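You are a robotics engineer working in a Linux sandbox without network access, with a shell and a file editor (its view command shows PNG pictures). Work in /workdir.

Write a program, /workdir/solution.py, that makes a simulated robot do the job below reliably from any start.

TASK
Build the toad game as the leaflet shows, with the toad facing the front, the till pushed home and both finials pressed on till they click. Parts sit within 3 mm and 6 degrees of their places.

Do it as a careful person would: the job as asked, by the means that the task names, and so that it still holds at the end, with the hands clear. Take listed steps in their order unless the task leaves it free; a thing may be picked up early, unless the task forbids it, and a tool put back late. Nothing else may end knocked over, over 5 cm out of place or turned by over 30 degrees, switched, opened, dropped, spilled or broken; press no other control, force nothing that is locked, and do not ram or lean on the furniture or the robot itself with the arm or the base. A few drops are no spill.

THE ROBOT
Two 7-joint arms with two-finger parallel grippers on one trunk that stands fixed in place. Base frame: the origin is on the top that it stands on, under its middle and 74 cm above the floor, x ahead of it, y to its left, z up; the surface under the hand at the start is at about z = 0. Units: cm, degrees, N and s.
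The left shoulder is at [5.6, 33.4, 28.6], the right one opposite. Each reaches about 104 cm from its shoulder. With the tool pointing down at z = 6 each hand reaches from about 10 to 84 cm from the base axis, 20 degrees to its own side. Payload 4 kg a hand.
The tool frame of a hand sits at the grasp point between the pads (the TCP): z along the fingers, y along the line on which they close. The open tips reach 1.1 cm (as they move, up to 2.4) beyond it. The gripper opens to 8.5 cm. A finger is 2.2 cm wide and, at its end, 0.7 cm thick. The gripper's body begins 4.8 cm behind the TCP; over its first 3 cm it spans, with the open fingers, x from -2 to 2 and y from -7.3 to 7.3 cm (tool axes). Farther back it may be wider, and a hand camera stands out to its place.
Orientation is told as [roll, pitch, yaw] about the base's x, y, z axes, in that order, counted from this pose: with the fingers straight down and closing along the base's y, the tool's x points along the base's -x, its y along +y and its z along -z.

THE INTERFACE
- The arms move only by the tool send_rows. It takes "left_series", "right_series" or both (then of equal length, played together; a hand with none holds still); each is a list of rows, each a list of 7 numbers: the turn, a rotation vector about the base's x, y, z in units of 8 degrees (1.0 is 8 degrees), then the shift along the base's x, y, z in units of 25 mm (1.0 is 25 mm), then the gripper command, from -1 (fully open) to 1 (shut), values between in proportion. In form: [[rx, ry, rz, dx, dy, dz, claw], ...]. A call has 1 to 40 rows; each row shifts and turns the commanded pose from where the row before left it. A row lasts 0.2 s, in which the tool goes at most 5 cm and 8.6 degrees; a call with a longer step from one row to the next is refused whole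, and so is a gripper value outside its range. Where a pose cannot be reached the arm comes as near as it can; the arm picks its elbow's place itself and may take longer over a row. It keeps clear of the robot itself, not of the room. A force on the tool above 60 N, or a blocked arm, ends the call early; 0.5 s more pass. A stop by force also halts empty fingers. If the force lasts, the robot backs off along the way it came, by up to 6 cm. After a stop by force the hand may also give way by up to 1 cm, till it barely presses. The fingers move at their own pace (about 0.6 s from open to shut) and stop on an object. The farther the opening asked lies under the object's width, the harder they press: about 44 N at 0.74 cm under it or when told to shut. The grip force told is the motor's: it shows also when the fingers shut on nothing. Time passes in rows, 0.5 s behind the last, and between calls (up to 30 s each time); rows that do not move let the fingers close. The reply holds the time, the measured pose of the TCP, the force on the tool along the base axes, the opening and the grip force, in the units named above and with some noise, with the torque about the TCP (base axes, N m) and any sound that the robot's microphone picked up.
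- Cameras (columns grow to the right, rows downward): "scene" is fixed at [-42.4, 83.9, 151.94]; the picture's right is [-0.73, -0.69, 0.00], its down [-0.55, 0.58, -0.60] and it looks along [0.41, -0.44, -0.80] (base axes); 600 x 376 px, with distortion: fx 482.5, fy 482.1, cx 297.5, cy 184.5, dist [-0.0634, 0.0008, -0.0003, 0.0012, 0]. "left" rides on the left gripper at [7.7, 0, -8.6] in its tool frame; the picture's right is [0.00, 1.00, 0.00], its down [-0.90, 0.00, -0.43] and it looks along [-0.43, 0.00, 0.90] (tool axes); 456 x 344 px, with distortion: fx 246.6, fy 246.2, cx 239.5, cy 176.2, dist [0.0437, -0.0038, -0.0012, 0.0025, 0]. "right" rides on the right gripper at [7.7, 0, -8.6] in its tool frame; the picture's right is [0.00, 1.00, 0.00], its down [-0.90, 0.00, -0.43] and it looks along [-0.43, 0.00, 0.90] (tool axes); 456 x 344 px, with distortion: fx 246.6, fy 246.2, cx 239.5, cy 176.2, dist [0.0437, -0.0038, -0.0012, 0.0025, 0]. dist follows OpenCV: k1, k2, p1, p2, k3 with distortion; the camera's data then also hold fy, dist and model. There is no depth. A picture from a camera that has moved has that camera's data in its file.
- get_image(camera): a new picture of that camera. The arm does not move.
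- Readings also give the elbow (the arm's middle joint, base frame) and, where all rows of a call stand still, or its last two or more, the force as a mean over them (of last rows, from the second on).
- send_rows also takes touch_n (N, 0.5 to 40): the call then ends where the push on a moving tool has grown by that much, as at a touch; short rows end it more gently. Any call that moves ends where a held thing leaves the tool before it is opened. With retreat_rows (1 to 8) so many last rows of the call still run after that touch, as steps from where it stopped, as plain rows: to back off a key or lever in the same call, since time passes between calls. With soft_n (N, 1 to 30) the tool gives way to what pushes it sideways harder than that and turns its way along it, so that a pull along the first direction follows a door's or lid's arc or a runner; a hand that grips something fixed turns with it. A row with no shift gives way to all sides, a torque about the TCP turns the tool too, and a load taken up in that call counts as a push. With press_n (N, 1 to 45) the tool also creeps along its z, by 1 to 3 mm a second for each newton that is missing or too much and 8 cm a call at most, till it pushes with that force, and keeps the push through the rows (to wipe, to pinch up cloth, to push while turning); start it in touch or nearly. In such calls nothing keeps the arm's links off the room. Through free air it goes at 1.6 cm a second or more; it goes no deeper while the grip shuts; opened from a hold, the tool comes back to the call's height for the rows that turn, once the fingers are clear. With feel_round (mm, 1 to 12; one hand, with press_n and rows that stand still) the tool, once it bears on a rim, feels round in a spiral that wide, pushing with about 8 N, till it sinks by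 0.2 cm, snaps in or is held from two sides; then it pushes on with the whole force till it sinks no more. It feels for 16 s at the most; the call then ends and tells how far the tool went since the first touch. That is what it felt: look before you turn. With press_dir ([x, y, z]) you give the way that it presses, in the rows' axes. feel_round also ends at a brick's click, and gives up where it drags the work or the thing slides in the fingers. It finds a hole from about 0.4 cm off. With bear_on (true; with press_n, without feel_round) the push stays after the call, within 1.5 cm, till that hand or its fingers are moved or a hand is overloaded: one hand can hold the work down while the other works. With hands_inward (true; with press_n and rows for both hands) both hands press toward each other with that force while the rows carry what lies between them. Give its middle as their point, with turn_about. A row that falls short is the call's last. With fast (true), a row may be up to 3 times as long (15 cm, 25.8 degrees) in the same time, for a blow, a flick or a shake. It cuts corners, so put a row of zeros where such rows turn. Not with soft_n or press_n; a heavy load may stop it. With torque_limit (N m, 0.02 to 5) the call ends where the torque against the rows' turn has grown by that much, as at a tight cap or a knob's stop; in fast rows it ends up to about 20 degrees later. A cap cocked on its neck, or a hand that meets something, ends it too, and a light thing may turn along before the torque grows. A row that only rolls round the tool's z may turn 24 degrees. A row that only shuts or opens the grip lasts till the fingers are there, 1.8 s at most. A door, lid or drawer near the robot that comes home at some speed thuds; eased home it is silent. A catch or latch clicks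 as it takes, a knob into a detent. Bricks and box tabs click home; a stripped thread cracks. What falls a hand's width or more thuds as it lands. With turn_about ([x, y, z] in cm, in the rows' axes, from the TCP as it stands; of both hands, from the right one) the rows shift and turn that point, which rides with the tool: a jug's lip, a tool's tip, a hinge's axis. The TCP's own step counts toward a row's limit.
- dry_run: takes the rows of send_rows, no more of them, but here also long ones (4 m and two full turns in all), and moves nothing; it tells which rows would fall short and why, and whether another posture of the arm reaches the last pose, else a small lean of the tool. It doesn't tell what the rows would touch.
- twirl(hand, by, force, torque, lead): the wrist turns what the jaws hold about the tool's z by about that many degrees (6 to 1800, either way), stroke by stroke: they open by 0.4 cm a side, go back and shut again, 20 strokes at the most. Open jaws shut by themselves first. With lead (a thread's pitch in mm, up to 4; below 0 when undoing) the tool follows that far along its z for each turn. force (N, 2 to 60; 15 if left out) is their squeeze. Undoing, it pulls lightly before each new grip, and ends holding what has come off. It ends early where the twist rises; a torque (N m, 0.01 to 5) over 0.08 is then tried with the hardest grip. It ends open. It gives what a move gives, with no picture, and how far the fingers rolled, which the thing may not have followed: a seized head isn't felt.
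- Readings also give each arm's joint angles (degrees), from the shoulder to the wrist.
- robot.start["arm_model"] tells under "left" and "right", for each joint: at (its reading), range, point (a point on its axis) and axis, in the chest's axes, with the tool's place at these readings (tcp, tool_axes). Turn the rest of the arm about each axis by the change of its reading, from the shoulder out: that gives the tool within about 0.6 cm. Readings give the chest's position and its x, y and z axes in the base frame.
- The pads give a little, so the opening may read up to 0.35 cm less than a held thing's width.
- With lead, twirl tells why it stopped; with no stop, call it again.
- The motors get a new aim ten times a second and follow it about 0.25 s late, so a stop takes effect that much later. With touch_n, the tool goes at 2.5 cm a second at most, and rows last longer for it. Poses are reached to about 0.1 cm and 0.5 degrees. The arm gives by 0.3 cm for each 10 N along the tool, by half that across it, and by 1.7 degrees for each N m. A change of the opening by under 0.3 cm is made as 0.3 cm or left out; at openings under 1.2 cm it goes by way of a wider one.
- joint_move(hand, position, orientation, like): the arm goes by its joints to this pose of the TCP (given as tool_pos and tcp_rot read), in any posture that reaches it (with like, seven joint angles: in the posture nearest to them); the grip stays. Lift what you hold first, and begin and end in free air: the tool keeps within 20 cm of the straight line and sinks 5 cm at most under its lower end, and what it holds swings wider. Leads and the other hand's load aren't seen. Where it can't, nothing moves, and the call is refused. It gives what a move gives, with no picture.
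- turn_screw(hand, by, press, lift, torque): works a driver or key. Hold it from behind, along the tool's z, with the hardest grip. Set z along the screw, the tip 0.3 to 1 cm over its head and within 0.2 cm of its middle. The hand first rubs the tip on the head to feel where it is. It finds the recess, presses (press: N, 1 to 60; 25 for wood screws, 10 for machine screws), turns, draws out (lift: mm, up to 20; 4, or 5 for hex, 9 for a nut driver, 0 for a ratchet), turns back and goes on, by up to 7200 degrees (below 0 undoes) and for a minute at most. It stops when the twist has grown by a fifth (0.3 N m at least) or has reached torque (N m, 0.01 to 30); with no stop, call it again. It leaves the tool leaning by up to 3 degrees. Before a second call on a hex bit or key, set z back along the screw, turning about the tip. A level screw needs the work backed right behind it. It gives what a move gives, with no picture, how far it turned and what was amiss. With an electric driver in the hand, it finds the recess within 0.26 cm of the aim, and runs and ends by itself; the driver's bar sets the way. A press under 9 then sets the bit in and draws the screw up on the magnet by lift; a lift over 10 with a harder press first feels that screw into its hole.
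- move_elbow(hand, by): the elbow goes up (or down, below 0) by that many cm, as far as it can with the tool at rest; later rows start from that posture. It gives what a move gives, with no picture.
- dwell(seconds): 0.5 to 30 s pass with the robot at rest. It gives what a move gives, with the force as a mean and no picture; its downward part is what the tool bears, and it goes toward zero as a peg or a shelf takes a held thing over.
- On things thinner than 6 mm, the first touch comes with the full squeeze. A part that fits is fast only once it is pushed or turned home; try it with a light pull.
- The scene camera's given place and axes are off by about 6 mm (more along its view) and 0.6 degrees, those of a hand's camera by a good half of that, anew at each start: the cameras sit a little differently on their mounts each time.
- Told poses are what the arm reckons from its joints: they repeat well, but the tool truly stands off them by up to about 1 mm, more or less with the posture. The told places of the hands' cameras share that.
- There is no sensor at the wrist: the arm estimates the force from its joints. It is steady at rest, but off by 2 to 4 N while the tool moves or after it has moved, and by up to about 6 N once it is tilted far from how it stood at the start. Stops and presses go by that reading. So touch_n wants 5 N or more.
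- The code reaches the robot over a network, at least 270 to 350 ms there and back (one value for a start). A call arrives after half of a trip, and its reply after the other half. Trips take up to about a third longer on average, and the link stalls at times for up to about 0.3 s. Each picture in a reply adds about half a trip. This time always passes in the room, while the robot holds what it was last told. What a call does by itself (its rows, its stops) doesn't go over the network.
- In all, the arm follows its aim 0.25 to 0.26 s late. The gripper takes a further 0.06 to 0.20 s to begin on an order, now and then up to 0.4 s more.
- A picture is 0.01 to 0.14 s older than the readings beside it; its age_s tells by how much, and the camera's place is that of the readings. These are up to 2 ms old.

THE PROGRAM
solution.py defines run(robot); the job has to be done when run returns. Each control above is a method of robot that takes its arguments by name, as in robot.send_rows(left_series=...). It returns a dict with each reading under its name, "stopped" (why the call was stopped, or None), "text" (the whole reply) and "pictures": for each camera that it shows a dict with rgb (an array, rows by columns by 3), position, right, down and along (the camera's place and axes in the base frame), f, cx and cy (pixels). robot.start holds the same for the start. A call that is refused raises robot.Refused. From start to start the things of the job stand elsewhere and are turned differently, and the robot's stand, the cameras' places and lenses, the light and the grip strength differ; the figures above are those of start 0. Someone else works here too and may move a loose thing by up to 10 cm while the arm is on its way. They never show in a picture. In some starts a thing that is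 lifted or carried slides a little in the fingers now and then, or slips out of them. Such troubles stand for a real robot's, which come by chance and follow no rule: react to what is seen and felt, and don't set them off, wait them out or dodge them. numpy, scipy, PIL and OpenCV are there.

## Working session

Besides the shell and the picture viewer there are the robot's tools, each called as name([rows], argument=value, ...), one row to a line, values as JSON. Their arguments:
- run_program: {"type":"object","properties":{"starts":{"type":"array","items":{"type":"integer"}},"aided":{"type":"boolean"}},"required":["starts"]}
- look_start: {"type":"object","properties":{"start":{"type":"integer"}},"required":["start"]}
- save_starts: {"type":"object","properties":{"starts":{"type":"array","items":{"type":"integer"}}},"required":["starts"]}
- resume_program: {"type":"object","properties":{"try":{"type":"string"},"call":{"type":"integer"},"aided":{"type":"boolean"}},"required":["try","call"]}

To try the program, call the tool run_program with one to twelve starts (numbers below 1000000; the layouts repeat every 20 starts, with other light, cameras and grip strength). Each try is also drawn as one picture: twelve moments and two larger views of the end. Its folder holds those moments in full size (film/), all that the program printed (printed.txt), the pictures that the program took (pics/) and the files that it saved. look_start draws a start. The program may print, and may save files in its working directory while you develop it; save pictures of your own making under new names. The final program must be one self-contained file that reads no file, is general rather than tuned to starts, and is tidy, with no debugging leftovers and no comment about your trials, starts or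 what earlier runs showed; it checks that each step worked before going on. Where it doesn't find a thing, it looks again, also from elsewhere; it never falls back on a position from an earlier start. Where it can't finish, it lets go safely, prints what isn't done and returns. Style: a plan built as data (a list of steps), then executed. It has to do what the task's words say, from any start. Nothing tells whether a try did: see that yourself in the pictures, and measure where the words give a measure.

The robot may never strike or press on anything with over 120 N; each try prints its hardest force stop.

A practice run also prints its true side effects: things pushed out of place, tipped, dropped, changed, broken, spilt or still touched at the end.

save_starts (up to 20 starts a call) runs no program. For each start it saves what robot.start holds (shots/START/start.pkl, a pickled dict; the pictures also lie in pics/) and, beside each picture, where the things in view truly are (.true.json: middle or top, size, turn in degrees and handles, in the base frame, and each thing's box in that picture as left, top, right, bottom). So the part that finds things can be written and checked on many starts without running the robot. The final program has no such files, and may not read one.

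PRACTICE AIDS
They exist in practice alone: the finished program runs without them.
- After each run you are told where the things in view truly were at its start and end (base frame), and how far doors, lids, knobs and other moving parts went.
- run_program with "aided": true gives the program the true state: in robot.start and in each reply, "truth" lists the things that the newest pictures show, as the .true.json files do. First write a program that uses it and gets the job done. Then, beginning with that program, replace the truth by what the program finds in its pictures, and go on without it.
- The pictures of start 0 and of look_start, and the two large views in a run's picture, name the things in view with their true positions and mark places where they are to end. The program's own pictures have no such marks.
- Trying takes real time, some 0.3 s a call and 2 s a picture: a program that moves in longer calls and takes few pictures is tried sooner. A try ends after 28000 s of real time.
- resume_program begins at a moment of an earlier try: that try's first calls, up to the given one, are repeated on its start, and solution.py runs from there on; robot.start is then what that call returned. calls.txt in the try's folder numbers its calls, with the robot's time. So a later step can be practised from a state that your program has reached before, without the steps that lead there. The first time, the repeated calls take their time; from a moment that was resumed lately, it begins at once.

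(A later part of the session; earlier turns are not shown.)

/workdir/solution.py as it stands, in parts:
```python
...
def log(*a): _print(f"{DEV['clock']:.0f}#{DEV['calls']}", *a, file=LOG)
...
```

run_program(starts=[21,22,23,26,27,29,30,32,34,36,38,39], aided=true)

```text
start 21: the program ran to its end; ended at 670 s after 358 calls; force stops 0; side effects: none; picture: runs/014_start21/film.png
truly, at the start (base frame, cm): toad game cabinet middle [37.2, 11.1, 7.9], turned 4.0 degrees; back wall middle [34.0, 39.5, 5.0], turned 0.0 degrees; side wall middle [34.0, 34.0, 4.6], turned 0.0 degrees; side wall middle [34.0, 28.5, 4.6], turned 0.0 degrees; brass toad middle [36.6, -10.9, 3.5], turned -86.0 degrees; brass mill middle [43.0, -10.5, 1.9], turned -86.0 degrees; brass bridge middle [37.7, -18.1, 2.7], turned 4.0 degrees; brass bridge middle [38.1, -23.3, 2.7], turned 4.0 degrees; score till middle [29.0, -17.5, 2.3], turned -86.0 degrees; brass finial middle [44.1, -18.9, 2.4], turned -86.0 degrees; brass finial middle [44.4, -23.4, 2.4], turned -86.0 degrees; toad game leaflet middle [60.9, -22.7, 13.3], turned -90.0 degrees; brass parts board middle [35.5, -17.0, 1.0], turned -86.0 degrees; wall board rack middle [34.0, 34.0, 1.1], turned -90.0 degrees
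truly, at the end (base frame, cm): toad game cabinet middle [37.3, 11.3, 7.9], turned 5.0 degrees; back wall middle [36.7, 19.3, 11.2], turned 5.0 degrees; side wall middle [47.1, 12.2, 10.8], turned 94.0 degrees; side wall middle [27.3, 10.6, 10.8], turned 95.0 degrees; brass toad middle [37.0, 13.8, 9.1], turned 4.0 degrees; brass mill middle [37.5, 6.7, 8.8], turned 5.0 degrees; brass bridge middle [31.6, 6.7, 8.3], turned -175.0 degrees; brass bridge middle [43.5, 7.6, 8.3], turned -176.0 degrees; score till middle [37.9, 4.1, 2.9], turned 5.0 degrees; brass finial middle [26.8, 18.4, 16.6], turned 28.0 degrees; brass finial middle [46.5, 20.0, 16.6], turned 164.0 degrees; wall board rack middle [34.0, 34.0, 1.1], turned -90.0 degrees
670 The toad game is built.

start 22: the program ran to its end; ended at 821 s after 434 calls; force stops 0; side effects: none; picture: runs/014_start22/film.png
truly, at the start (base frame, cm): toad game cabinet middle [24.7, 15.4, 7.9], turned -174.0 degrees; back wall middle [29.0, 44.5, 5.0], turned 0.0 degrees; side wall middle [29.0, 39.0, 4.6], turned 0.0 degrees; side wall middle [29.0, 33.5, 4.6], turned 0.0 degrees; brass toad middle [30.9, -6.3, 3.5], turned -92.0 degrees; brass mill middle [37.3, -6.5, 1.9], turned -92.0 degrees; brass bridge middle [31.3, -13.5, 2.7], turned -2.0 degrees; brass bridge middle [32.0, -20.1, 2.7], turned 42.0 degrees; score till middle [22.7, -12.1, 2.3], turned -92.0 degrees; brass finial middle [37.4, -12.4, 1.9], turned 163.0 degrees; brass finial middle [37.5, -19.5, 2.4], turned -92.0 degrees; toad game leaflet middle [57.1, -19.0, 13.3], turned -88.0 degrees; wall board rack middle [29.0, 39.0, 1.1], turned -90.0 degrees; brass parts board middle [29.2, -12.3, 1.0], turned -92.0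 degrees
truly, at the end (base frame, cm): toad game cabinet middle [24.7, 14.9, 7.9], turned -174.0 degrees; back wall middle [25.6, 7.0, 11.2], turned 6.0 degrees; side wall middle [34.5, 15.9, 10.8], turned -84.0 degrees; side wall middle [14.8, 14.5, 12.3], turned -84.0 degrees; brass toad middle [24.9, 12.6, 9.1], turned -174.0 degrees; brass mill middle [24.3, 19.5, 8.8], turned 6.0 degrees; brass bridge middle [30.2, 19.7, 8.3], turned 6.0 degrees; brass bridge middle [18.3, 18.4, 8.3], turned -174.0 degrees; score till middle [23.8, 23.1, 2.9], turned -174.0 degrees; brass finial middle [15.6, 6.0, 16.6], turned 68.0 degrees; wall board rack middle [29.0, 39.0, 1.1], turned -90.0 degrees; dispenser bottle middle [51.0, -85.0, 50.9], turned -90.0 degrees
188 left bridge: the right hand didn't get where it was sent
470 right side wall: the side wall has shifted in the fingers
638 right finial: the finial slipped out of the fingers
807 till: the part can't be reached
807 till: the part can't be reached
807 till: the part can't be reached
807 till: the part can't be reached
807 till: the part can't be reached
807 till: the part can't be reached
807 till: the part can't be reached
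807 till: the part can't be reached
807 till: the part can't be reached
807 till: the part can't be reached
807 till: the part can't be reached
821 Not done: till

start 23: the program ran to its end; ended at 333 s after 165 calls; force stops 0; side effects: none; picture: runs/014_start23/film.png
truly, at the start (base frame, cm): toad game cabinet middle [37.0, 8.6, 7.9], turned -15.0 degrees; back wall middle [34.0, 39.5, 5.0], turned 0.0 degrees; side wall middle [34.0, 34.0, 4.6], turned 0.0 degrees; side wall middle [34.0, 28.5, 4.6], turned 0.0 degrees; brass toad middle [36.1, -11.0, 3.5], turned -90.0 degrees; brass mill middle [42.5, -11.0, 1.9], turned -90.0 degrees; brass bridge middle [36.7, -18.2, 2.7], turned 0.0 degrees; brass bridge middle [35.2, -25.5, 2.7], turned -11.0 degrees; score till middle [25.9, -15.6, 2.3], turned 102.0 degrees; brass finial middle [41.8, -18.1, 1.9], turned -98.0 degrees; brass finial middle [43.0, -24.0, 2.4], turned -90.0 degrees; toad game leaflet middle [59.9, -27.3, 13.3], turned -90.0 degrees; wall board rack middle [34.0, 34.0, 1.1], turned -90.0 degrees; brass parts board middle [34.5, -17.0, 1.0], turned -90.0 degrees
truly, at the end (base frame, cm): toad game cabinet middle [37.0, 8.6, 7.9], turned -15.0 degrees; back wall middle [34.0, 39.5, 5.0], turned 0.0 degrees; side wall middle [34.0, 34.0, 4.6], turned 0.0 degrees; side wall middle [34.0, 28.5, 4.6], turned 0.0 degrees; brass toad middle [37.6, 10.9, 9.1], turned -15.0 degrees; brass mill middle [35.7, 4.2, 8.8], turned -16.0 degrees; brass bridge middle [30.0, 6.2, 8.3], turned 165.0 degrees; brass bridge middle [41.6, 3.0, 8.3], turned 164.0 degrees; score till middle [25.9, -15.6, 2.3], turned 102.0 degrees; brass finial middle [42.0, -18.1, 1.9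], turned -59.0 degrees; brass finial middle [43.0, -24.0, 2.4], turned -90.0 degrees; wall board rack middle [34.0, 34.0, 1.1], turned -90.0 degrees; toad game leaflet middle [59.9, -27.3, 13.3], turned -90.0 degrees
319 back wall: the part can't be reached
319 back wall: the part can't be reached
319 back wall: the part can't be reached
319 back wall: the part can't be reached
319 back wall: the part can't be reached
319 back wall: the part can't be reached
319 back wall: the part can't be reached
319 back wall: the part can't be reached
319 back wall: the part can't be reached
319 back wall: the part can't be reached
319 back wall: the part can't be reached
319 back wall: the part can't be reached
332 Not done: back wall, left side wall, right side wall, left finial, right finial, till

start 26: the program ran to its end; ended at 515 s after 259 calls; force stops 0; side effects: none; picture: runs/014_start26/film.png
truly, at the start (base frame, cm): toad game cabinet middle [32.1, 9.0, 7.9], turned 178.0 degrees; back wall middle [34.0, 34.5, 5.0], turned 0.0 degrees; side wall middle [34.0, 29.0, 4.6], turned 0.0 degrees; side wall middle [34.0, 23.5, 4.6], turned 0.0 degrees; brass toad middle [37.7, -16.8, 3.5], turned -95.0 degrees; brass mill middle [44.1, -17.4, 1.9], turned -95.0 degrees; brass bridge middle [37.7, -24.0, 2.7], turned -5.0 degrees; brass bridge middle [36.9, -27.0, 2.7], turned -175.0 degrees; score till middle [29.1, -22.0, 2.3], turned -95.0 degrees; brass finial middle [43.8, -25.9, 2.4], turned -95.0 degrees; brass finial middle [43.4, -30.4, 2.4], turned -95.0 degrees; toad game leaflet middle [61.3, -24.8, 13.3], turned -91.0 degrees; brass parts board middle [35.6, -22.6, 1.0], turned -95.0 degrees; wall board rack middle [34.0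, 29.0, 1.1], turned -90.0 degrees
truly, at the end (base frame, cm): toad game cabinet middle [32.0, 9.0, 7.9], turned 178.0 degrees; back wall middle [34.0, 34.5, 5.0], turned 0.0 degrees; side wall middle [34.0, 29.0, 4.6], turned 0.0 degrees; side wall middle [34.0, 23.5, 4.6], turned 0.0 degrees; brass toad middle [32.0, 6.7, 9.1], turned 178.0 degrees; brass mill middle [32.2, 13.7, 8.8], turned 178.0 degrees; brass bridge middle [37.7, -24.0, 2.7], turned -5.0 degrees; brass bridge middle [36.7, -27.2, 2.7], turned -174.0 degrees; score till middle [29.1, -22.0, 2.3], turned -95.0 degrees; brass finial middle [43.8, -25.9, 2.4], turned -95.0 degrees; brass finial middle [43.4, -30.4, 2.4], turned -95.0 degrees; wall board rack middle [34.0, 29.0, 1.1], turned -90.0 degrees; brass parts board middle [35.6, -22.6, 1.0], turned -95.0 degrees
221 left bridge: the fingers didn't get hold of the bridge
247 left bridge: the fingers didn't get hold of the bridge
272 left bridge: the fingers didn't get hold of the bridge
296 left bridge: the fingers didn't get hold of the bridge
325 left bridge: the fingers didn't get hold of the bridge
349 left bridge: the fingers didn't get hold of the bridge
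374 left bridge: the fingers didn't get hold of the bridge
399 left bridge: the fingers didn't get hold of the bridge
428 left bridge: the fingers didn't get hold of the bridge
452 left bridge: the fingers didn't get hold of the bridge
478 left bridge: the fingers didn't get hold of the bridge
503 left bridge: the fingers didn't get hold of the bridge
515 Not done: left bridge, right bridge, back wall, left side wall, right side wall, left finial, right finial, till

start 27: the program ran to its end; ended at 523 s after 274 calls; force stops 0; side effects: none; picture: runs/014_start27/film.png
truly, at the start (base frame, cm): toad game cabinet middle [33.1, 4.6, 7.9], turned -153.0 degrees; back wall middle [34.0, 34.5, 5.0], turned 0.0 degrees; side wall middle [34.0, 29.0, 4.6], turned 0.0 degrees; side wall middle [34.0, 23.5, 4.6], turned 0.0 degrees; brass toad middle [36.1, -16.0, 3.5], turned -90.0 degrees; brass mill middle [42.5, -16.0, 1.9], turned -90.0 degrees; brass bridge middle [29.4, -30.1, 2.7], turned 176.0 degrees; brass bridge middle [36.5, -22.6, 2.7], turned -130.0 degrees; score till middle [28.0, -22.0, 2.3], turned -90.0 degrees; brass finial middle [43.8, -21.5, 1.9], turned 26.0 degrees; brass finial middle [43.0, -29.0, 2.4], turned -90.0 degrees; toad game leaflet middle [60.9, -30.2, 13.3], turned -86.0 degrees; brass parts board middle [34.5, -22.0, 1.0], turned -90.0 degrees; wall board rack middle [34.0, 29.0, 1.1], turned -90.0 degrees
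truly, at the end (base frame, cm): toad game cabinet middle [33.3, 4.5, 7.9], turned -153.0 degrees; back wall middle [36.9, -2.6, 11.2], turned 27.0 degrees; side wall middle [24.5, 0.0, 10.8], turned -63.0 degrees; side wall middle [42.2, 8.9, 10.8], turned -63.0 degrees; brass toad middle [34.3, 2.4, 9.1], turned -154.0 degrees; brass mill middle [31.1, 8.6, 8.8], turned 26.0 degrees; brass bridge middle [26.1, 5.6, 8.3], turned -153.0 degrees; brass bridge middle [36.7, 11.0, 8.3], turned -153.0 degrees; score till middle [28.0, -22.0, 2.3], turned -90.0 degrees; brass finial middle [45.7, 1.9, 16.6], turned -2.0 degrees; wall board rack middle [34.0, 28.9, 1.1], turned -90.0 degrees; toad game leaflet middle [60.9, -30.2, 13.3], turned -86.0 degrees
515 right finial: the part can't be reached
515 right finial: the part can't be reached
515 right finial: the part can't be reached
515 right finial: the part can't be reached
515 right finial: the part can't be reached
515 right finial: the part can't be reached
515 right finial: the part can't be reached
515 right finial: the part can't be reached
515 right finial: the part can't be reached
515 right finial: the part can't be reached
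515 right finial: the part can't be reached
515 right finial: the part can't be reached
523 Not done: right finial, till

start 29: the program ran to its end; ended at 1201 s after 550 calls; force stops 0; side effects: none; picture: runs/014_start29/film.png
truly, at the start (base frame, cm): toad game cabinet middle [31.9, 0.4, 7.9], turned 5.0 degrees; back wall middle [29.0, 34.5, 5.0], turned 0.0 degrees; side wall middle [29.0, 29.0, 4.6], turned 0.0 degrees; side wall middle [29.0, 23.5, 4.6], turned 0.0 degrees; brass toad middle [31.1, -16.0, 3.5], turned -90.0 degrees; brass mill middle [37.5, -16.0, 1.9], turned -90.0 degrees; brass bridge middle [33.4, -23.2, 2.7], turned 108.0 degrees; brass bridge middle [31.7, -28.4, 2.7], turned 0.0 degrees; score till middle [23.0, -22.0, 2.3], turned -90.0 degrees; brass finial middle [37.5, -26.5, 1.9], turned -159.0 degrees; brass finial middle [37.7, -30.6, 2.0], turned 55.0 degrees; toad game leaflet middle [56.3, -22.2, 13.3], turned -89.0 degrees; brass parts board middle [29.5, -22.0, 1.0], turned -90.0 degrees
truly, at the end (base frame, cm): toad game cabinet middle [31.9, 0.2, 7.9], turned 5.0 degrees; back wall middle [31.3, 8.1, 11.2], turned 5.0 degrees; side wall middle [41.7, 1.0, 10.8], turned 95.0 degrees; side wall middle [22.0, -0.6, 10.8], turned 95.0 degrees; brass toad middle [31.8, 2.6, 9.1], turned 4.0 degrees; brass mill middle [32.4, -4.4, 8.8], turned -175.0 degrees; brass bridge middle [26.1, -3.3, 7.7], turned 5.0 degrees; brass bridge middle [38.3, -4.1, 8.5], turned -175.0 degrees; score till middle [50.9, 0.9, 1.7], turned -1.0 degrees; brass finial middle [41.2, 8.9, 16.6], turned 114.0 degrees; brass finial middle [21.4, 7.3, 16.6], turned 23.0 degrees; toad game leaflet middle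 [56.3, -22.2, 13.3], turned -89.0 degrees; brass parts board middle [29.5, -22.0, 1.0], turned -90.0 degrees; wall board rack middle [29.0, 28.9, 1.1], turned -90.0 degrees
629 left finial: the cabinet isn't where it was
705 right finial: a part has been moved
722 right finial: a part has been moved
951 till: the cabinet isn't where it was
1003 till: the till has shifted in the fingers
1065 till: a part has been moved
1098 till: a part has been moved
1130 till: a part has been moved
1163 till: a part has been moved
1196 till: a part has been moved
1201 )
    ~~~~~~~~~~~~^^^^^^^
  File "solution.py", line 1408, in explore
    views = [self.view(arm, point, height, yaw) for yaw in ((180, 90) if arm is self.left else (180, -30))]
             ~~~~~~~~~^^^^^^^^^^^^^^^^^^^^^^^^^
  File "solution.py", line 1354, in view
    return arm.look()
           ~~~~~~~~^^
  File "solution.py", line 1859, in dev_look
    v = _look(s); DEV['n'] += 1; v.number = DEV['n']; p = DEV['reply']['pictures'][s.side]; B = DEV['builder']
  File "solution.py", line 1049, in look
    return View(self.robot.get_image(camera=self.side)["pictures"][self.side], self.camera, self.gap, self.tool)
                ~~~~~~~~~~~~~~~~~~~~^^^^^^^^^^^^^^^^^^
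  File "solution.py", line 1838, in f
    if DEV['clock'] - DEV['t0'] > MAX_CLOCK or DEV['n'] > MAX_LOOKS: raise Budget()
                                                                     ^^^^^^^^^^^^^^
<run_path>.Budget

start 30: the program ran to its end; ended at 820 s after 373 calls; force stops 0; side effects: none; picture: runs/014_start30/film.png
truly, at the start (base frame, cm): toad game cabinet middle [31.1, -0.6, 7.9], turned 174.0 degrees; back wall middle [34.0, 29.5, 5.0], turned 0.0 degrees; side wall middle [34.0, 24.0, 4.6], turned 0.0 degrees; side wall middle [34.0, 18.5, 4.6], turned 0.0 degrees; brass toad middle [35.4, -22.6, 3.5], turned -82.0 degrees; brass mill middle [41.8, -21.7, 1.9], turned -82.0 degrees; brass bridge middle [37.0, -29.6, 2.7], turned 8.0 degrees; brass bridge middle [37.7, -34.8, 2.7], turned 8.0 degrees; score till middle [28.2, -29.6, 2.3], turned -82.0 degrees; brass finial middle [43.4, -30.1, 2.4], turned -82.0 degrees; brass finial middle [44.0, -34.5, 2.4], turned -82.0 degrees; toad game leaflet middle [60.7, -28.8, 13.3], turned -91.0 degrees; brass parts board middle [34.7, -28.7, 1.0], turned -82.0 degrees; wall board rack middle [34.0, 24.0, 1.1], turned -90.0 degrees
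truly, at the end (base frame, cm): toad game cabinet middle [31.1, -0.6, 7.9], turned 174.0 degrees; back wall middle [30.2, -8.5, 11.2], turned 174.0 degrees; side wall middle [21.3, 0.4, 10.8], turned -96.0 degrees; side wall middle [41.0, -1.7, 10.8], turned -96.0 degrees; brass toad middle [30.9, -3.0, 9.1], turned 173.0 degrees; brass mill middle [31.6, 3.9, 8.8], turned -6.0 degrees; brass bridge middle [37.6, 3.0, 8.3], turned -6.0 degrees; brass bridge middle [25.6, 4.2, 8.3], turned 174.0 degrees; score till middle [28.2, -29.6, 2.3], turned -82.0 degrees; brass finial middle [43.4, -30.1, 2.4], turned -82.0 degrees; brass finial middle [40.2, -9.5, 16.6], turned -59.0 degrees; brass parts board middle [34.7, -28.7, 1.0], turned -82.0 degrees; wall board rack middle [34.0, 23.8, 1.1], turned -90.0 degrees; toad game leaflet middle [60.7, -28.8, 13.3], turned -91.0 degrees
664 toad: a part has been moved
732 toad: a part has been moved
806 toad: the part can't be reached
806 toad: the part can't be reached
806 toad: the part can't be reached
806 toad: the part can't be reached
806 toad: the part can't be reached
806 toad: the part can't be reached
806 toad: the part can't be reached
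806 toad: the part can't be reached
806 toad: the part can't be reached
819 Not done: toad, left finial, right finial, till

start 32: the program ran to its end; ended at 732 s after 365 calls; force stops 0; side effects: none; picture: runs/014_start32/film.png
truly, at the start (base frame, cm): toad game cabinet middle [21.8, -0.2, 7.9], turned -92.0 degrees; back wall middle [29.0, 29.5, 5.0], turned 0.0 degrees; side wall middle [29.0, 24.0, 4.6], turned 0.0 degrees; side wall middle [29.0, 18.5, 4.6], turned 0.0 degrees; brass toad middle [31.9, -21.4, 3.5], turned -96.0 degrees; brass mill middle [38.2, -22.0, 1.9], turned -96.0 degrees; brass bridge middle [31.8, -28.6, 2.7], turned -6.0 degrees; brass bridge middle [31.2, -33.8, 2.7], turned -6.0 degrees; score till middle [23.2, -26.5, 2.3], turned -96.0 degrees; brass finial middle [37.3, -27.0, 1.9], turned 132.0 degrees; brass finial middle [38.9, -32.1, 1.9], turned -11.0 degrees; toad game leaflet middle [56.4, -31.3, 13.3], turned -92.0 degrees; brass parts board middle [29.7, -27.2, 1.0], turned -96.0 degrees
truly, at the end (base frame, cm): toad game cabinet middle [22.9, 0.4, 7.9], turned -96.0 degrees; back wall middle [30.7, -0.5, 11.2], turned 84.0 degrees; side wall middle [21.8, -9.4, 10.8], turned -7.0 degrees; side wall middle [24.1, 10.3, 10.8], turned -6.0 degrees; brass toad middle [25.2, 0.1, 9.1], turned -96.0 degrees; brass mill middle [18.3, 0.8, 8.8], turned -97.0 degrees; brass bridge middle [19.3, 6.8, 8.3], turned 84.0 degrees; brass bridge middle [18.0, -5.1, 8.3], turned 83.0 degrees; score till middle [23.2, -26.5, 2.3], turned -96.0 degrees; brass finial middle [31.9, 9.4, 16.6], turned -59.0 degrees; brass finial middle [38.9, -32.1, 1.9], turned -11.0 degrees; toad game leaflet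 middle [56.4, -31.3, 13.3], turned -92.0 degrees; brass parts board middle [29.7, -27.2, 1.0], turned -96.0 degrees; wall board rack middle [29.0, 24.1, 1.1], turned -90.0 degrees
368 left side wall: the side wall has shifted in the fingers
722 right finial: the part can't be reached
722 right finial: the part can't be reached
722 right finial: the part can't be reached
722 right finial: the part can't be reached
722 right finial: the part can't be reached
722 right finial: the part can't be reached
722 right finial: the part can't be reached
722 right finial: the part can't be reached
722 right finial: the part can't be reached
722 right finial: the part can't be reached
722 right finial: the part can't be reached
722 right finial: the part can't be reached
732 Not done: right finial, till

start 34: the program ran to its end; ended at 804 s after 412 calls; force stops 0; side effects: none; picture: runs/014_start34/film.png
truly, at the start (base frame, cm): toad game cabinet middle [30.7, -1.0, 7.9], turned -167.0 degrees; back wall middle [29.0, 29.5, 5.0], turned 0.0 degrees; side wall middle [29.0, 24.0, 4.6], turned 0.0 degrees; side wall middle [29.0, 18.5, 4.6], turned 0.0 degrees; brass toad middle [31.9, -21.1, 3.5], turned -88.0 degrees; brass mill middle [38.3, -20.9, 1.9], turned -88.0 degrees; brass bridge middle [32.7, -28.3, 2.7], turned 2.0 degrees; brass bridge middle [32.9, -33.5, 2.7], turned 2.0 degrees; score till middle [24.0, -27.3, 2.3], turned -88.0 degrees; brass finial middle [39.1, -29.4, 2.4], turned -88.0 degrees; brass finial middle [39.2, -33.9, 2.4], turned -88.0 degrees; toad game leaflet middle [55.6, -27.2, 13.3], turned -91.0 degrees; brass parts board middle [30.5, -27.1, 1.0], turned -88.0 degrees
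truly, at the end (base frame, cm): toad game cabinet middle [30.7, -1.5, 7.9], turned -165.0 degrees; back wall middle [32.8, -9.1, 11.2], turned 15.0 degrees; side wall middle [21.1, -4.1, 10.8], turned -75.0 degrees; side wall middle [40.2, 1.0, 10.8], turned -75.0 degrees; brass toad middle [31.3, -3.8, 9.1], turned -165.0 degrees; brass mill middle [29.5, 3.0, 8.8], turned 14.0 degrees; brass bridge middle [35.5, 4.2, 8.3], turned 15.0 degrees; brass bridge middle [23.9, 1.1, 8.3], turned -165.0 degrees; brass finial middle [23.1, -11.7, 16.6], turned -65.0 degrees; brass finial middle [42.3, -6.6, 16.6], turned -166.0 degrees; toad game leaflet middle [55.6, -27.2, 13.3], turned -91.0 degrees; brass parts board middle [30.5, -27.1, 1.0], turned -88.0 degrees; wall board rack middle [29.0, 24.2, 1.1], turned -90.0 degrees
390 left side wall: the side wall has shifted in the fingers
804 The toad game is built.

start 36: the program ran to its end; ended at 736 s after 397 calls; force stops 0; side effects: none; picture: runs/014_start36/film.png
truly, at the start (base frame, cm): toad game cabinet middle [28.8, 2.0, 7.9], turned 180.0 degrees; back wall middle [34.0, 34.5, 5.0], turned 0.0 degrees; side wall middle [34.0, 29.0, 4.6], turned 0.0 degrees; side wall middle [34.0, 23.5, 4.6], turned 0.0 degrees; brass toad middle [36.1, -15.8, 3.5], turned -92.0 degrees; brass mill middle [42.5, -16.0, 1.9], turned -92.0 degrees; brass bridge middle [37.6, -21.1, 2.7], turned -109.0 degrees; brass bridge middle [36.2, -28.2, 2.7], turned -2.0 degrees; score till middle [25.6, -21.7, 2.3], turned -58.0 degrees; brass finial middle [42.6, -24.5, 2.4], turned -92.0 degrees; brass finial middle [42.4, -29.0, 2.4], turned -92.0 degrees; toad game leaflet middle [60.5, -29.9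, 13.3], turned -88.0 degrees; brass parts board middle [34.2, -21.7, 1.0], turned -92.0 degrees
truly, at the end (base frame, cm): toad game cabinet middle [28.8, 1.9, 7.9], turned 180.0 degrees; back wall middle [28.7, -6.0, 11.2], turned 180.0 degrees; side wall middle [18.9, 1.9, 10.8], turned -90.0 degrees; side wall middle [38.7, 1.8, 10.8], turned -90.0 degrees; brass toad middle [28.9, -0.4, 9.1], turned 180.0 degrees; brass mill middle [28.9, 6.5, 8.8], turned -1.0 degrees; brass bridge middle [34.8, 6.1, 8.3], turned 0.0 degrees; brass bridge middle [22.8, 6.1, 8.3], turned 0.0 degrees; brass finial middle [18.9, -5.9, 16.6], turned -83.0 degrees; wall board rack middle [34.0, 29.0, 1.1], turned -90.0 degrees; toad game leaflet middle [60.5, -29.9, 13.3], turned -88.0 degrees
736 The toad game is built.

start 38: the program ran to its end; ended at 1206 s after 563 calls; force stops 0; side effects: sp side1 is still touched; picture: runs/014_start38/film.png
truly, at the start (base frame, cm): toad game cabinet middle [34.3, 14.5, 7.9], turned -96.0 degrees; back wall middle [34.0, 44.5, 5.0], turned 0.0 degrees; side wall middle [34.0, 39.0, 4.6], turned 0.0 degrees; side wall middle [34.0, 33.5, 4.6], turned 0.0 degrees; brass toad middle [37.5, -7.0, 3.5], turned -93.0 degrees; brass mill middle [43.9, -7.3, 1.9], turned -93.0 degrees; brass bridge middle [36.9, -13.5, 2.7], turned 79.0 degrees; brass bridge middle [37.5, -19.4, 2.7], turned -3.0 degrees; score till middle [29.1, -12.7, 2.3], turned -93.0 degrees; brass finial middle [44.0, -15.8, 2.4], turned -93.0 degrees; brass finial middle [43.8, -20.3, 2.4], turned -93.0 degrees; brass parts board middle [35.6, -13.0, 1.0], turned -93.0 degrees; toad game leaflet middle [61.0, -18.5, 13.3], turned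 -92.0 degrees; wall board rack middle [34.0, 39.0, 1.1], turned -90.0 degrees
truly, at the end (base frame, cm): toad game cabinet middle [34.9, 14.8, 7.9], turned -99.0 degrees; back wall middle [42.7, 13.6, 11.2], turned 81.0 degrees; side wall middle [34.0, 39.0, 4.6], turned 0.0 degrees; side wall middle [36.2, 24.6, 23.0], turned -9.0 degrees; score till middle [29.1, -12.7, 2.3], turned -93.0 degrees; brass finial middle [44.0, -15.8, 2.4], turned -93.0 degrees; brass finial middle [43.8, -20.3, 2.4], turned -93.0 degrees; wall board rack middle [34.0, 39.0, 1.1], turned -90.0 degrees; brass parts board middle [35.6, -13.0, 1.0], turned -93.0 degrees
358 left side wall: the side wall has shifted in the fingers
435 left side wall: the side wall has shifted in the fingers
517 left side wall: the side wall has shifted in the fingers
596 left side wall: the side wall has shifted in the fingers
673 left side wall: the side wall has shifted in the fingers
775 left side wall: the side wall has shifted in the fingers
860 left side wall: the side wall has shifted in the fingers
943 left side wall: the side wall has shifted in the fingers
1032 left side wall: the side wall has shifted in the fingers
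1154 left side wall: the left side wall sticks in its grooves
1206 ^^^^^^^^^^^^^^^^^^^^^^^^^^^^^^^^^
  File "solution.py", line 1593, in deliver
    insert[step.action](arm, step, seat)
    ~~~~~~~~~~~~~~~~~~~^^^^^^^^^^^^^^^^^
  File "solution.py", line 1686, in slide_down
    self.sight(arm)
    ~~~~~~~~~~^^^^^
  File "solution.py", line 1647, in sight
    view = arm.look()
  File "solution.py", line 1859, in dev_look
    v = _look(s); DEV['n'] += 1; v.number = DEV['n']; p = DEV['reply']['pictures'][s.side]; B = DEV['builder']
  File "solution.py", line 1049, in look
    return View(self.robot.get_image(camera=self.side)["pictures"][self.side], self.camera, self.gap, self.tool)
                ~~~~~~~~~~~~~~~~~~~~^^^^^^^^^^^^^^^^^^
  File "solution.py", line 1838, in f
    if DEV['clock'] - DEV['t0'] > MAX_CLOCK or DEV['n'] > MAX_LOOKS: raise Budget()
                                                                     ^^^^^^^^^^^^^^
<run_path>.Budget

start 39: the program ran to its end; ended at 227 s after 98 calls; force stops 0; side effects: none; picture: runs/014_start39/film.png
truly, at the start (base frame, cm): toad game cabinet middle [25.5, -5.5, 7.9], turned -116.0 degrees; back wall middle [34.0, 24.5, 5.0], turned 0.0 degrees; side wall middle [34.0, 19.0, 4.6], turned 0.0 degrees; side wall middle [34.0, 13.5, 4.6], turned 0.0 degrees; brass toad middle [37.0, -26.2, 3.5], turned -92.0 degrees; brass mill middle [43.4, -26.5, 1.9], turned -92.0 degrees; brass bridge middle [37.3, -33.4, 2.7], turned -2.0 degrees; brass bridge middle [37.4, -36.8, 2.7], turned -7.0 degrees; score till middle [28.7, -31.9, 2.3], turned -92.0 degrees; brass finial middle [42.8, -32.9, 1.9], turned -84.0 degrees; brass finial middle [43.0, -50.0, 1.1], turned -60.0 degrees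; toad game leaflet middle [60.0, -31.6, 13.3], turned -90.0 degrees; brass parts board middle [35.2, -32.1, 1.0], turned -92.0 degrees
truly, at the end (base frame, cm): toad game cabinet middle [25.5, -5.5, 7.9], turned -116.0 degrees; back wall middle [34.0, 24.5, 5.0], turned 0.0 degrees; side wall middle [34.0, 19.0, 4.6], turned 0.0 degrees; side wall middle [34.0, 13.5, 4.6], turned 0.0 degrees; brass toad middle [27.7, -6.6, 9.1], turned -116.0 degrees; brass mill middle [21.4, -3.5, 8.8], turned -115.0 degrees; brass bridge middle [37.3, -33.4, 2.7], turned -2.0 degrees; brass bridge middle [37.4, -36.8, 2.7], turned -7.0 degrees; score till middle [28.7, -31.9, 2.3], turned -92.0 degrees; brass finial middle [42.8, -32.9, 1.9], turned -85.0 degrees; brass finial middle [43.0, -50.0, 1.1], turned -60.0 degrees; brass parts board middle [35.2, -32.1, 1.0], turned -92.0 degrees; toad game leaflet middle [60.0, -31.6, 13.3], turned -90.0 degrees
197 left bridge: the fingers didn't get hold of the bridge
204 left bridge: the part can't be reached
204 left bridge: the part can't be reached
204 left bridge: the part can't be reached
204 left bridge: the part can't be reached
204 left bridge: the part can't be reached
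204 left bridge: the part can't be reached
204 left bridge: the part can't be reached
204 left bridge: the part can't be reached
204 left bridge: the part can't be reached
204 left bridge: the part can't be reached
204 left bridge: the part can't be reached
226 Not done: left bridge, right bridge, back wall, left side wall, right side wall, left finial, right finial, till
```

```bash
cd /workdir; for r in runs/014_*; do echo $r $(ls -l --time-style=full-iso $r/{solution.py,log.txt} | awk '{print substr($7,1,8)}') $(tail -1 $r/log.txt); done; cat > lg.sh <<'E'
#!/bin/bash
# lg.sh run from to
awk -F'#' -v a=$2 -v b=$3 '$1>=a && $1<=b' /workdir/runs/$1/log.txt | sed 's/ q \[[^]]*\]//' | cut -c1-${4:-170}
E
chmod +x lg.sh; echo; ./lg.sh 014_start26 195 250; echo; ./lg.sh 014_start39 175 204 260
```

```text
runs/014_start21 15:21:28 14:39:40 670#358 END
runs/014_start22 15:29:04 14:38:51 821#434 END
runs/014_start23 14:57:36 14:40:40 332#165 END
runs/014_start26 15:05:44 14:39:41 515#259 END
runs/014_start27 15:10:17 14:39:40 523#274 END
runs/014_start29 15:47:06 14:40:40 1201#551 END
runs/014_start30 15:27:29 14:40:38 819#373 END
runs/014_start32 15:23:47 14:38:50 732#365 END
runs/014_start34 15:26:21 14:38:53 804#412 END
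runs/014_start36 15:23:44 14:40:35 736#397 END
runs/014_start38 15:53:19 14:38:54 1206#564 END
runs/014_start39 14:50:07 14:39:38 226#98 END

196#98 r set_fingers<release 1 [32.15 13.72 9.95] e [-0.01 -0.01 0.01] 0.1 F [-1 -1 2] g 7.04 
198#99 r deliver<advance 4 [32.11 13.66 12.97] e [0.04 0.05 -0.02] 0.1 F [-3 -1 0] g 7.04 
199#100 r deliver<advance 4 [32.08 13.69 24.04] e [0.05 -0.00 -0.04] 0.1 F [-1 -0 0] g 7.04 
200#101 r set_fingers<deliver 1 [32.07 13.69 23.99] e [0.03 -0.00 0.03] 0.1 F [-1 -0 -0] g 8.51 
200#102 LOOK 20 r deliver<advance 
200#102    measure cabinet track_cabinet<inspect [-0.06 -0.01 -0.01] sup 0.88
200#102    advance ======== mill True (2.2s)
206#103 r transit<pick_up 12 [37.52 -24.05 20.03] e [0.01 0.03 -0.03] 0.5 F [-1 0 -0] g 8.51 
207#104 r transit<pick_up 2 [37.54 -23.96 13.37] e [-0.01 -0.06 0.08] 0.2 F [-1 -2 2] g 8.51 
207#105 LOOK 21 r pick_up<fetch 
207#105    measure bridge refine<confirm [0.03 0.02 -0.19] sup 0.96
209#106 r set_fingers<pick_up 1 [37.55 -23.95 13.41] e [-0.01 -0.04 -0.00] 0.1 F [-0 -2 1] g 3.01 
211#107 r close_in<pick_up 4 [37.56 -24.04 7.53] e [0.01 0.04 0.04] 0.3 F [-1 -1 2] g 3.01 
212#108 r close_in<pick_up 2 [37.54 -24.04 7.62] e [0.03 0.04 -0.05] 0.3 F [-2 -0 0] g 3.01 
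213#109 r close_in<pick_up 2 [37.59 -24.01 7.62] e [-0.02 0.01 -0.05] 0.3 F [-2 -1 1] g 3.01 
214#110 r close_in<pick_up 2 [37.57 -24.00 7.61] e [-0.00 -0.00 -0.04] 0.3 F [-1 -0 2] g 3.01 
216#111 r feel<pick_up 5 [37.61 -23.87 6.34] e [-0.04 -0.13 -0.89] 0.3 F [-1 -0 3] g 3.01 TOUCH
218#112 r feel<pick_up 2 [37.65 -23.97 6.35] e [-0.08 -0.03 -0.90] 0.3 F [-1 2 2] g 3.01 TOUCH
219#113 r feel<pick_up 2 [37.65 -23.97 6.35] e [-0.08 -0.03 -0.90] 0.3 F [-0 0 2] g 3.01 TOUCH
220#114 r set_fingers<pick_up 1 [37.64 -23.97 6.35] e [0.01 0.00 0.00] 0.1 F [-0 0 2] g 3.01 
221#115 r pick_up<fetch 3 [37.52 -23.98 14.39] e [0.13 0.01 -0.04] 0.4 F [-1 0 1] g 3.01 
221#115 SAY left bridge: the fingers didn't get hold of the bridge
227#116 r transit<view 24 [37.57 -23.97 25.38] e [-0.00 -0.03 0.02] 0.6 F [-1 -0 1] g 8.51 
227#117 LOOK 22 r view<explore 
233#118 r transit<view 21 [37.58 -24.00 25.38] e [-0.01 -0.00 0.02] 0.4 F [-2 -1 1] g 8.51 
233#119 LOOK 23 r view<explore 
233#119    find_parts back wall[34.2 34.5 5.0]/0 side wall[34.3 23.5 4.6]/0 side wall[34.2 29.0 4.6]/0 till[29.0 -22.0 2.3]/0 bridge[37.1 -26.1 1.5]/92 finial[43.3 -30.4 
233#119    measure bridge refine<explore [-0.04 -0.09 0.18] sup 0.95
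236#120 r transit<pick_up 4 [37.55 -23.91 13.41] e [-0.01 -0.10 0.04] 0.2 F [-0 -1 3] g 8.51 
236#121 LOOK 24 r pick_up<fetch 
236#121    measure bridge refine<confirm [-0.02 -0.01 -0.64] sup 0.93
239#122 r set_fingers<pick_up 1 [37.56 -23.93 13.44] e [-0.01 -0.03 -0.01] 0.2 F [-0 -1 3] g 2.94 
240#123 r close_in<pick_up 4 [37.46 -24.07 7.50] e [0.06 0.05 0.07] 0.3 F [-2 -0 3] g 2.94 
242#124 r close_in<pick_up 2 [37.55 -24.01 7.56] e [-0.03 -0.01 0.01] 0.2 F [0 1 2] g 2.94 
244#125 r feel<pick_up 5 [37.56 -24.06 6.37] e [-0.04 0.04 -0.92] 0.2 F [-1 -0 3] g 2.94 TOUCH
245#126 r feel<pick_up 2 [37.57 -24.04 6.37] e [-0.05 0.02 -0.92] 0.2 F [-0 -1 2] g 2.94 TOUCH
246#127 r set_fingers<pick_up 1 [37.55 -24.05 6.37] e [0.02 0.01 0.00] 0.0 F [-0 -1 2] g 2.94 
247#128 r pick_up<fetch 3 [37.49 -24.10 14.42] e [0.07 0.05 -0.05] 0.1 F [-0 -1 1] g 2.94 
247#128 SAY left bridge: the fingers didn't get hold of the bridge

175#77 r deliver<advance 4 [21.66 -3.64 24.02] e [-0.08 0.03 -0.02] 0.2 F [1 0 -0] g 7.04 
177#78 r set_fingers<deliver 1 [21.54 -3.59 23.97] e [0.08 -0.03 0.04] 0.1 F [1 0 -0] g 8.53 
177#79 LOOK 18 r deliver<advance 
177#79    measure cabinet track_cabinet<inspect [0.01 -0.02 -0.01] sup 1.01
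177#79    advance ======== mill True (2.2s)
182#80 r transit<pick_up 9 [37.34 -33.56 19.95] e [0.01 0.10 0.05] 0.3 F [1 -0 -1] g 8.53 
183#81 r transit<pick_up 2 [37.30 -33.47 13.44] e [0.05 0.01 0.01] 0.3 F [-0 1 2] g 8.53 
183#82 LOOK 19 r pick_up<fetch 
183#82    measure bridge refine<confirm [0.11 -0.04 -0.05] sup 0.85
185#83 r set_fingers<pick_up 1 [37.30 -33.47 13.49] e [0.02 0.00 -0.05] 0.2 F [-0 1 1] g 3.04 
187#84 r close_in<pick_up 4 [37.49 -33.45 7.61] e [-0.04 -0.05 -0.04] 0.2 F [1 -0 -0] g 3.04 
188#85 r close_in<pick_up 2 [37.48 -33.53 7.56] e [-0.03 0.03 0.01] 0.3 F [1 -0 -1] g 3.04 
189#86 r close_in<pick_up 2 [37.49 -33.49 7.55] e [-0.04 -0.01 0.02] 0.2 F [2 -1 -1] g 3.04 
190#87 r close_in<pick_up 2 [37.46 -33.49 7.54] e [-0.01 -0.01 0.03] 0.2 F [0 -1 -1] g 3.04 
192#88 r feel<pick_up 5 [37.44 -33.49 6.33] e [0.01 -0.01 -0.88] 0.2 F [0 -0 0] g 3.04 TOUCH
193#89 r feel<pick_up 2 [37.52 -33.48 6.31] e [-0.07 -0.02 -0.86] 0.3 F [0 -0 -0] g 3.07 TOUCH
195#90 r feel<pick_up 2 [37.50 -33.48 6.31] e [-0.05 -0.02 -0.86] 0.2 F [1 -0 -1] g 3.04 TOUCH
196#91 r set_fingers<pick_up 1 [37.51 -33.48 6.30] e [-0.01 0.00 0.01] 0.1 F [1 0 -2] g 3.04 
197#92 r pick_up<fetch 3 [37.48 -33.49 14.37] e [0.03 0.01 -0.06] 0.1 F [-1 -1 -1] g 3.04 
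197#92 SAY left bridge: the fingers didn't get hold of the bridge
199#93 r transit<view 3 [37.35 -33.47 25.39] e [0.10 -0.03 0.01] 0.2 F [1 -0 -2] g 8.53 
199#94 LOOK 20 r view<explore 
204#95 r transit<view 21 [37.40 -33.47 25.40] e [0.05 -0.03 0.00] 0.2 F [0 -0 0] g 8.53 
204#96 LOOK 21 r view<explore 
204#96    find_parts back wall[34.0 24.4 5.0]/0 side wall[34.0 13.4 4.6]/0 side wall[33.9 18.9 4.6]/0 till[28.7 -31.9 2.3]/0 bridge[37.4 -36.1 1.7]/102 finial[42.9 -32.9 1.6]/100 finial[43.2 -50.1 0.8]/99 bridge[37.4 -35.0 1.5]/90 
204#96    measure bridge refine<explore [0.13 -0.06 0.22 -4.02 4.75 0.46] sup 0.42
204#96 SAY left bridge: the part can't be reached
204#96 SAY left bridge: the part can't be reached
204#96 SAY left bridge: the part can't be reached
204#96 SAY left bridge: the part can't be reached
204#96 SAY left bridge: the part can't be reached
204#96 SAY left bridge: the part can't be reached
204#96 SAY left bridge: the part can't be reached
204#96 SAY left bridge: the part can't be reached
204#96 SAY left bridge: the part can't be reached
204#96 SAY left bridge: the part can't be reached
204#96 SAY left bridge: the part can't be reached
```

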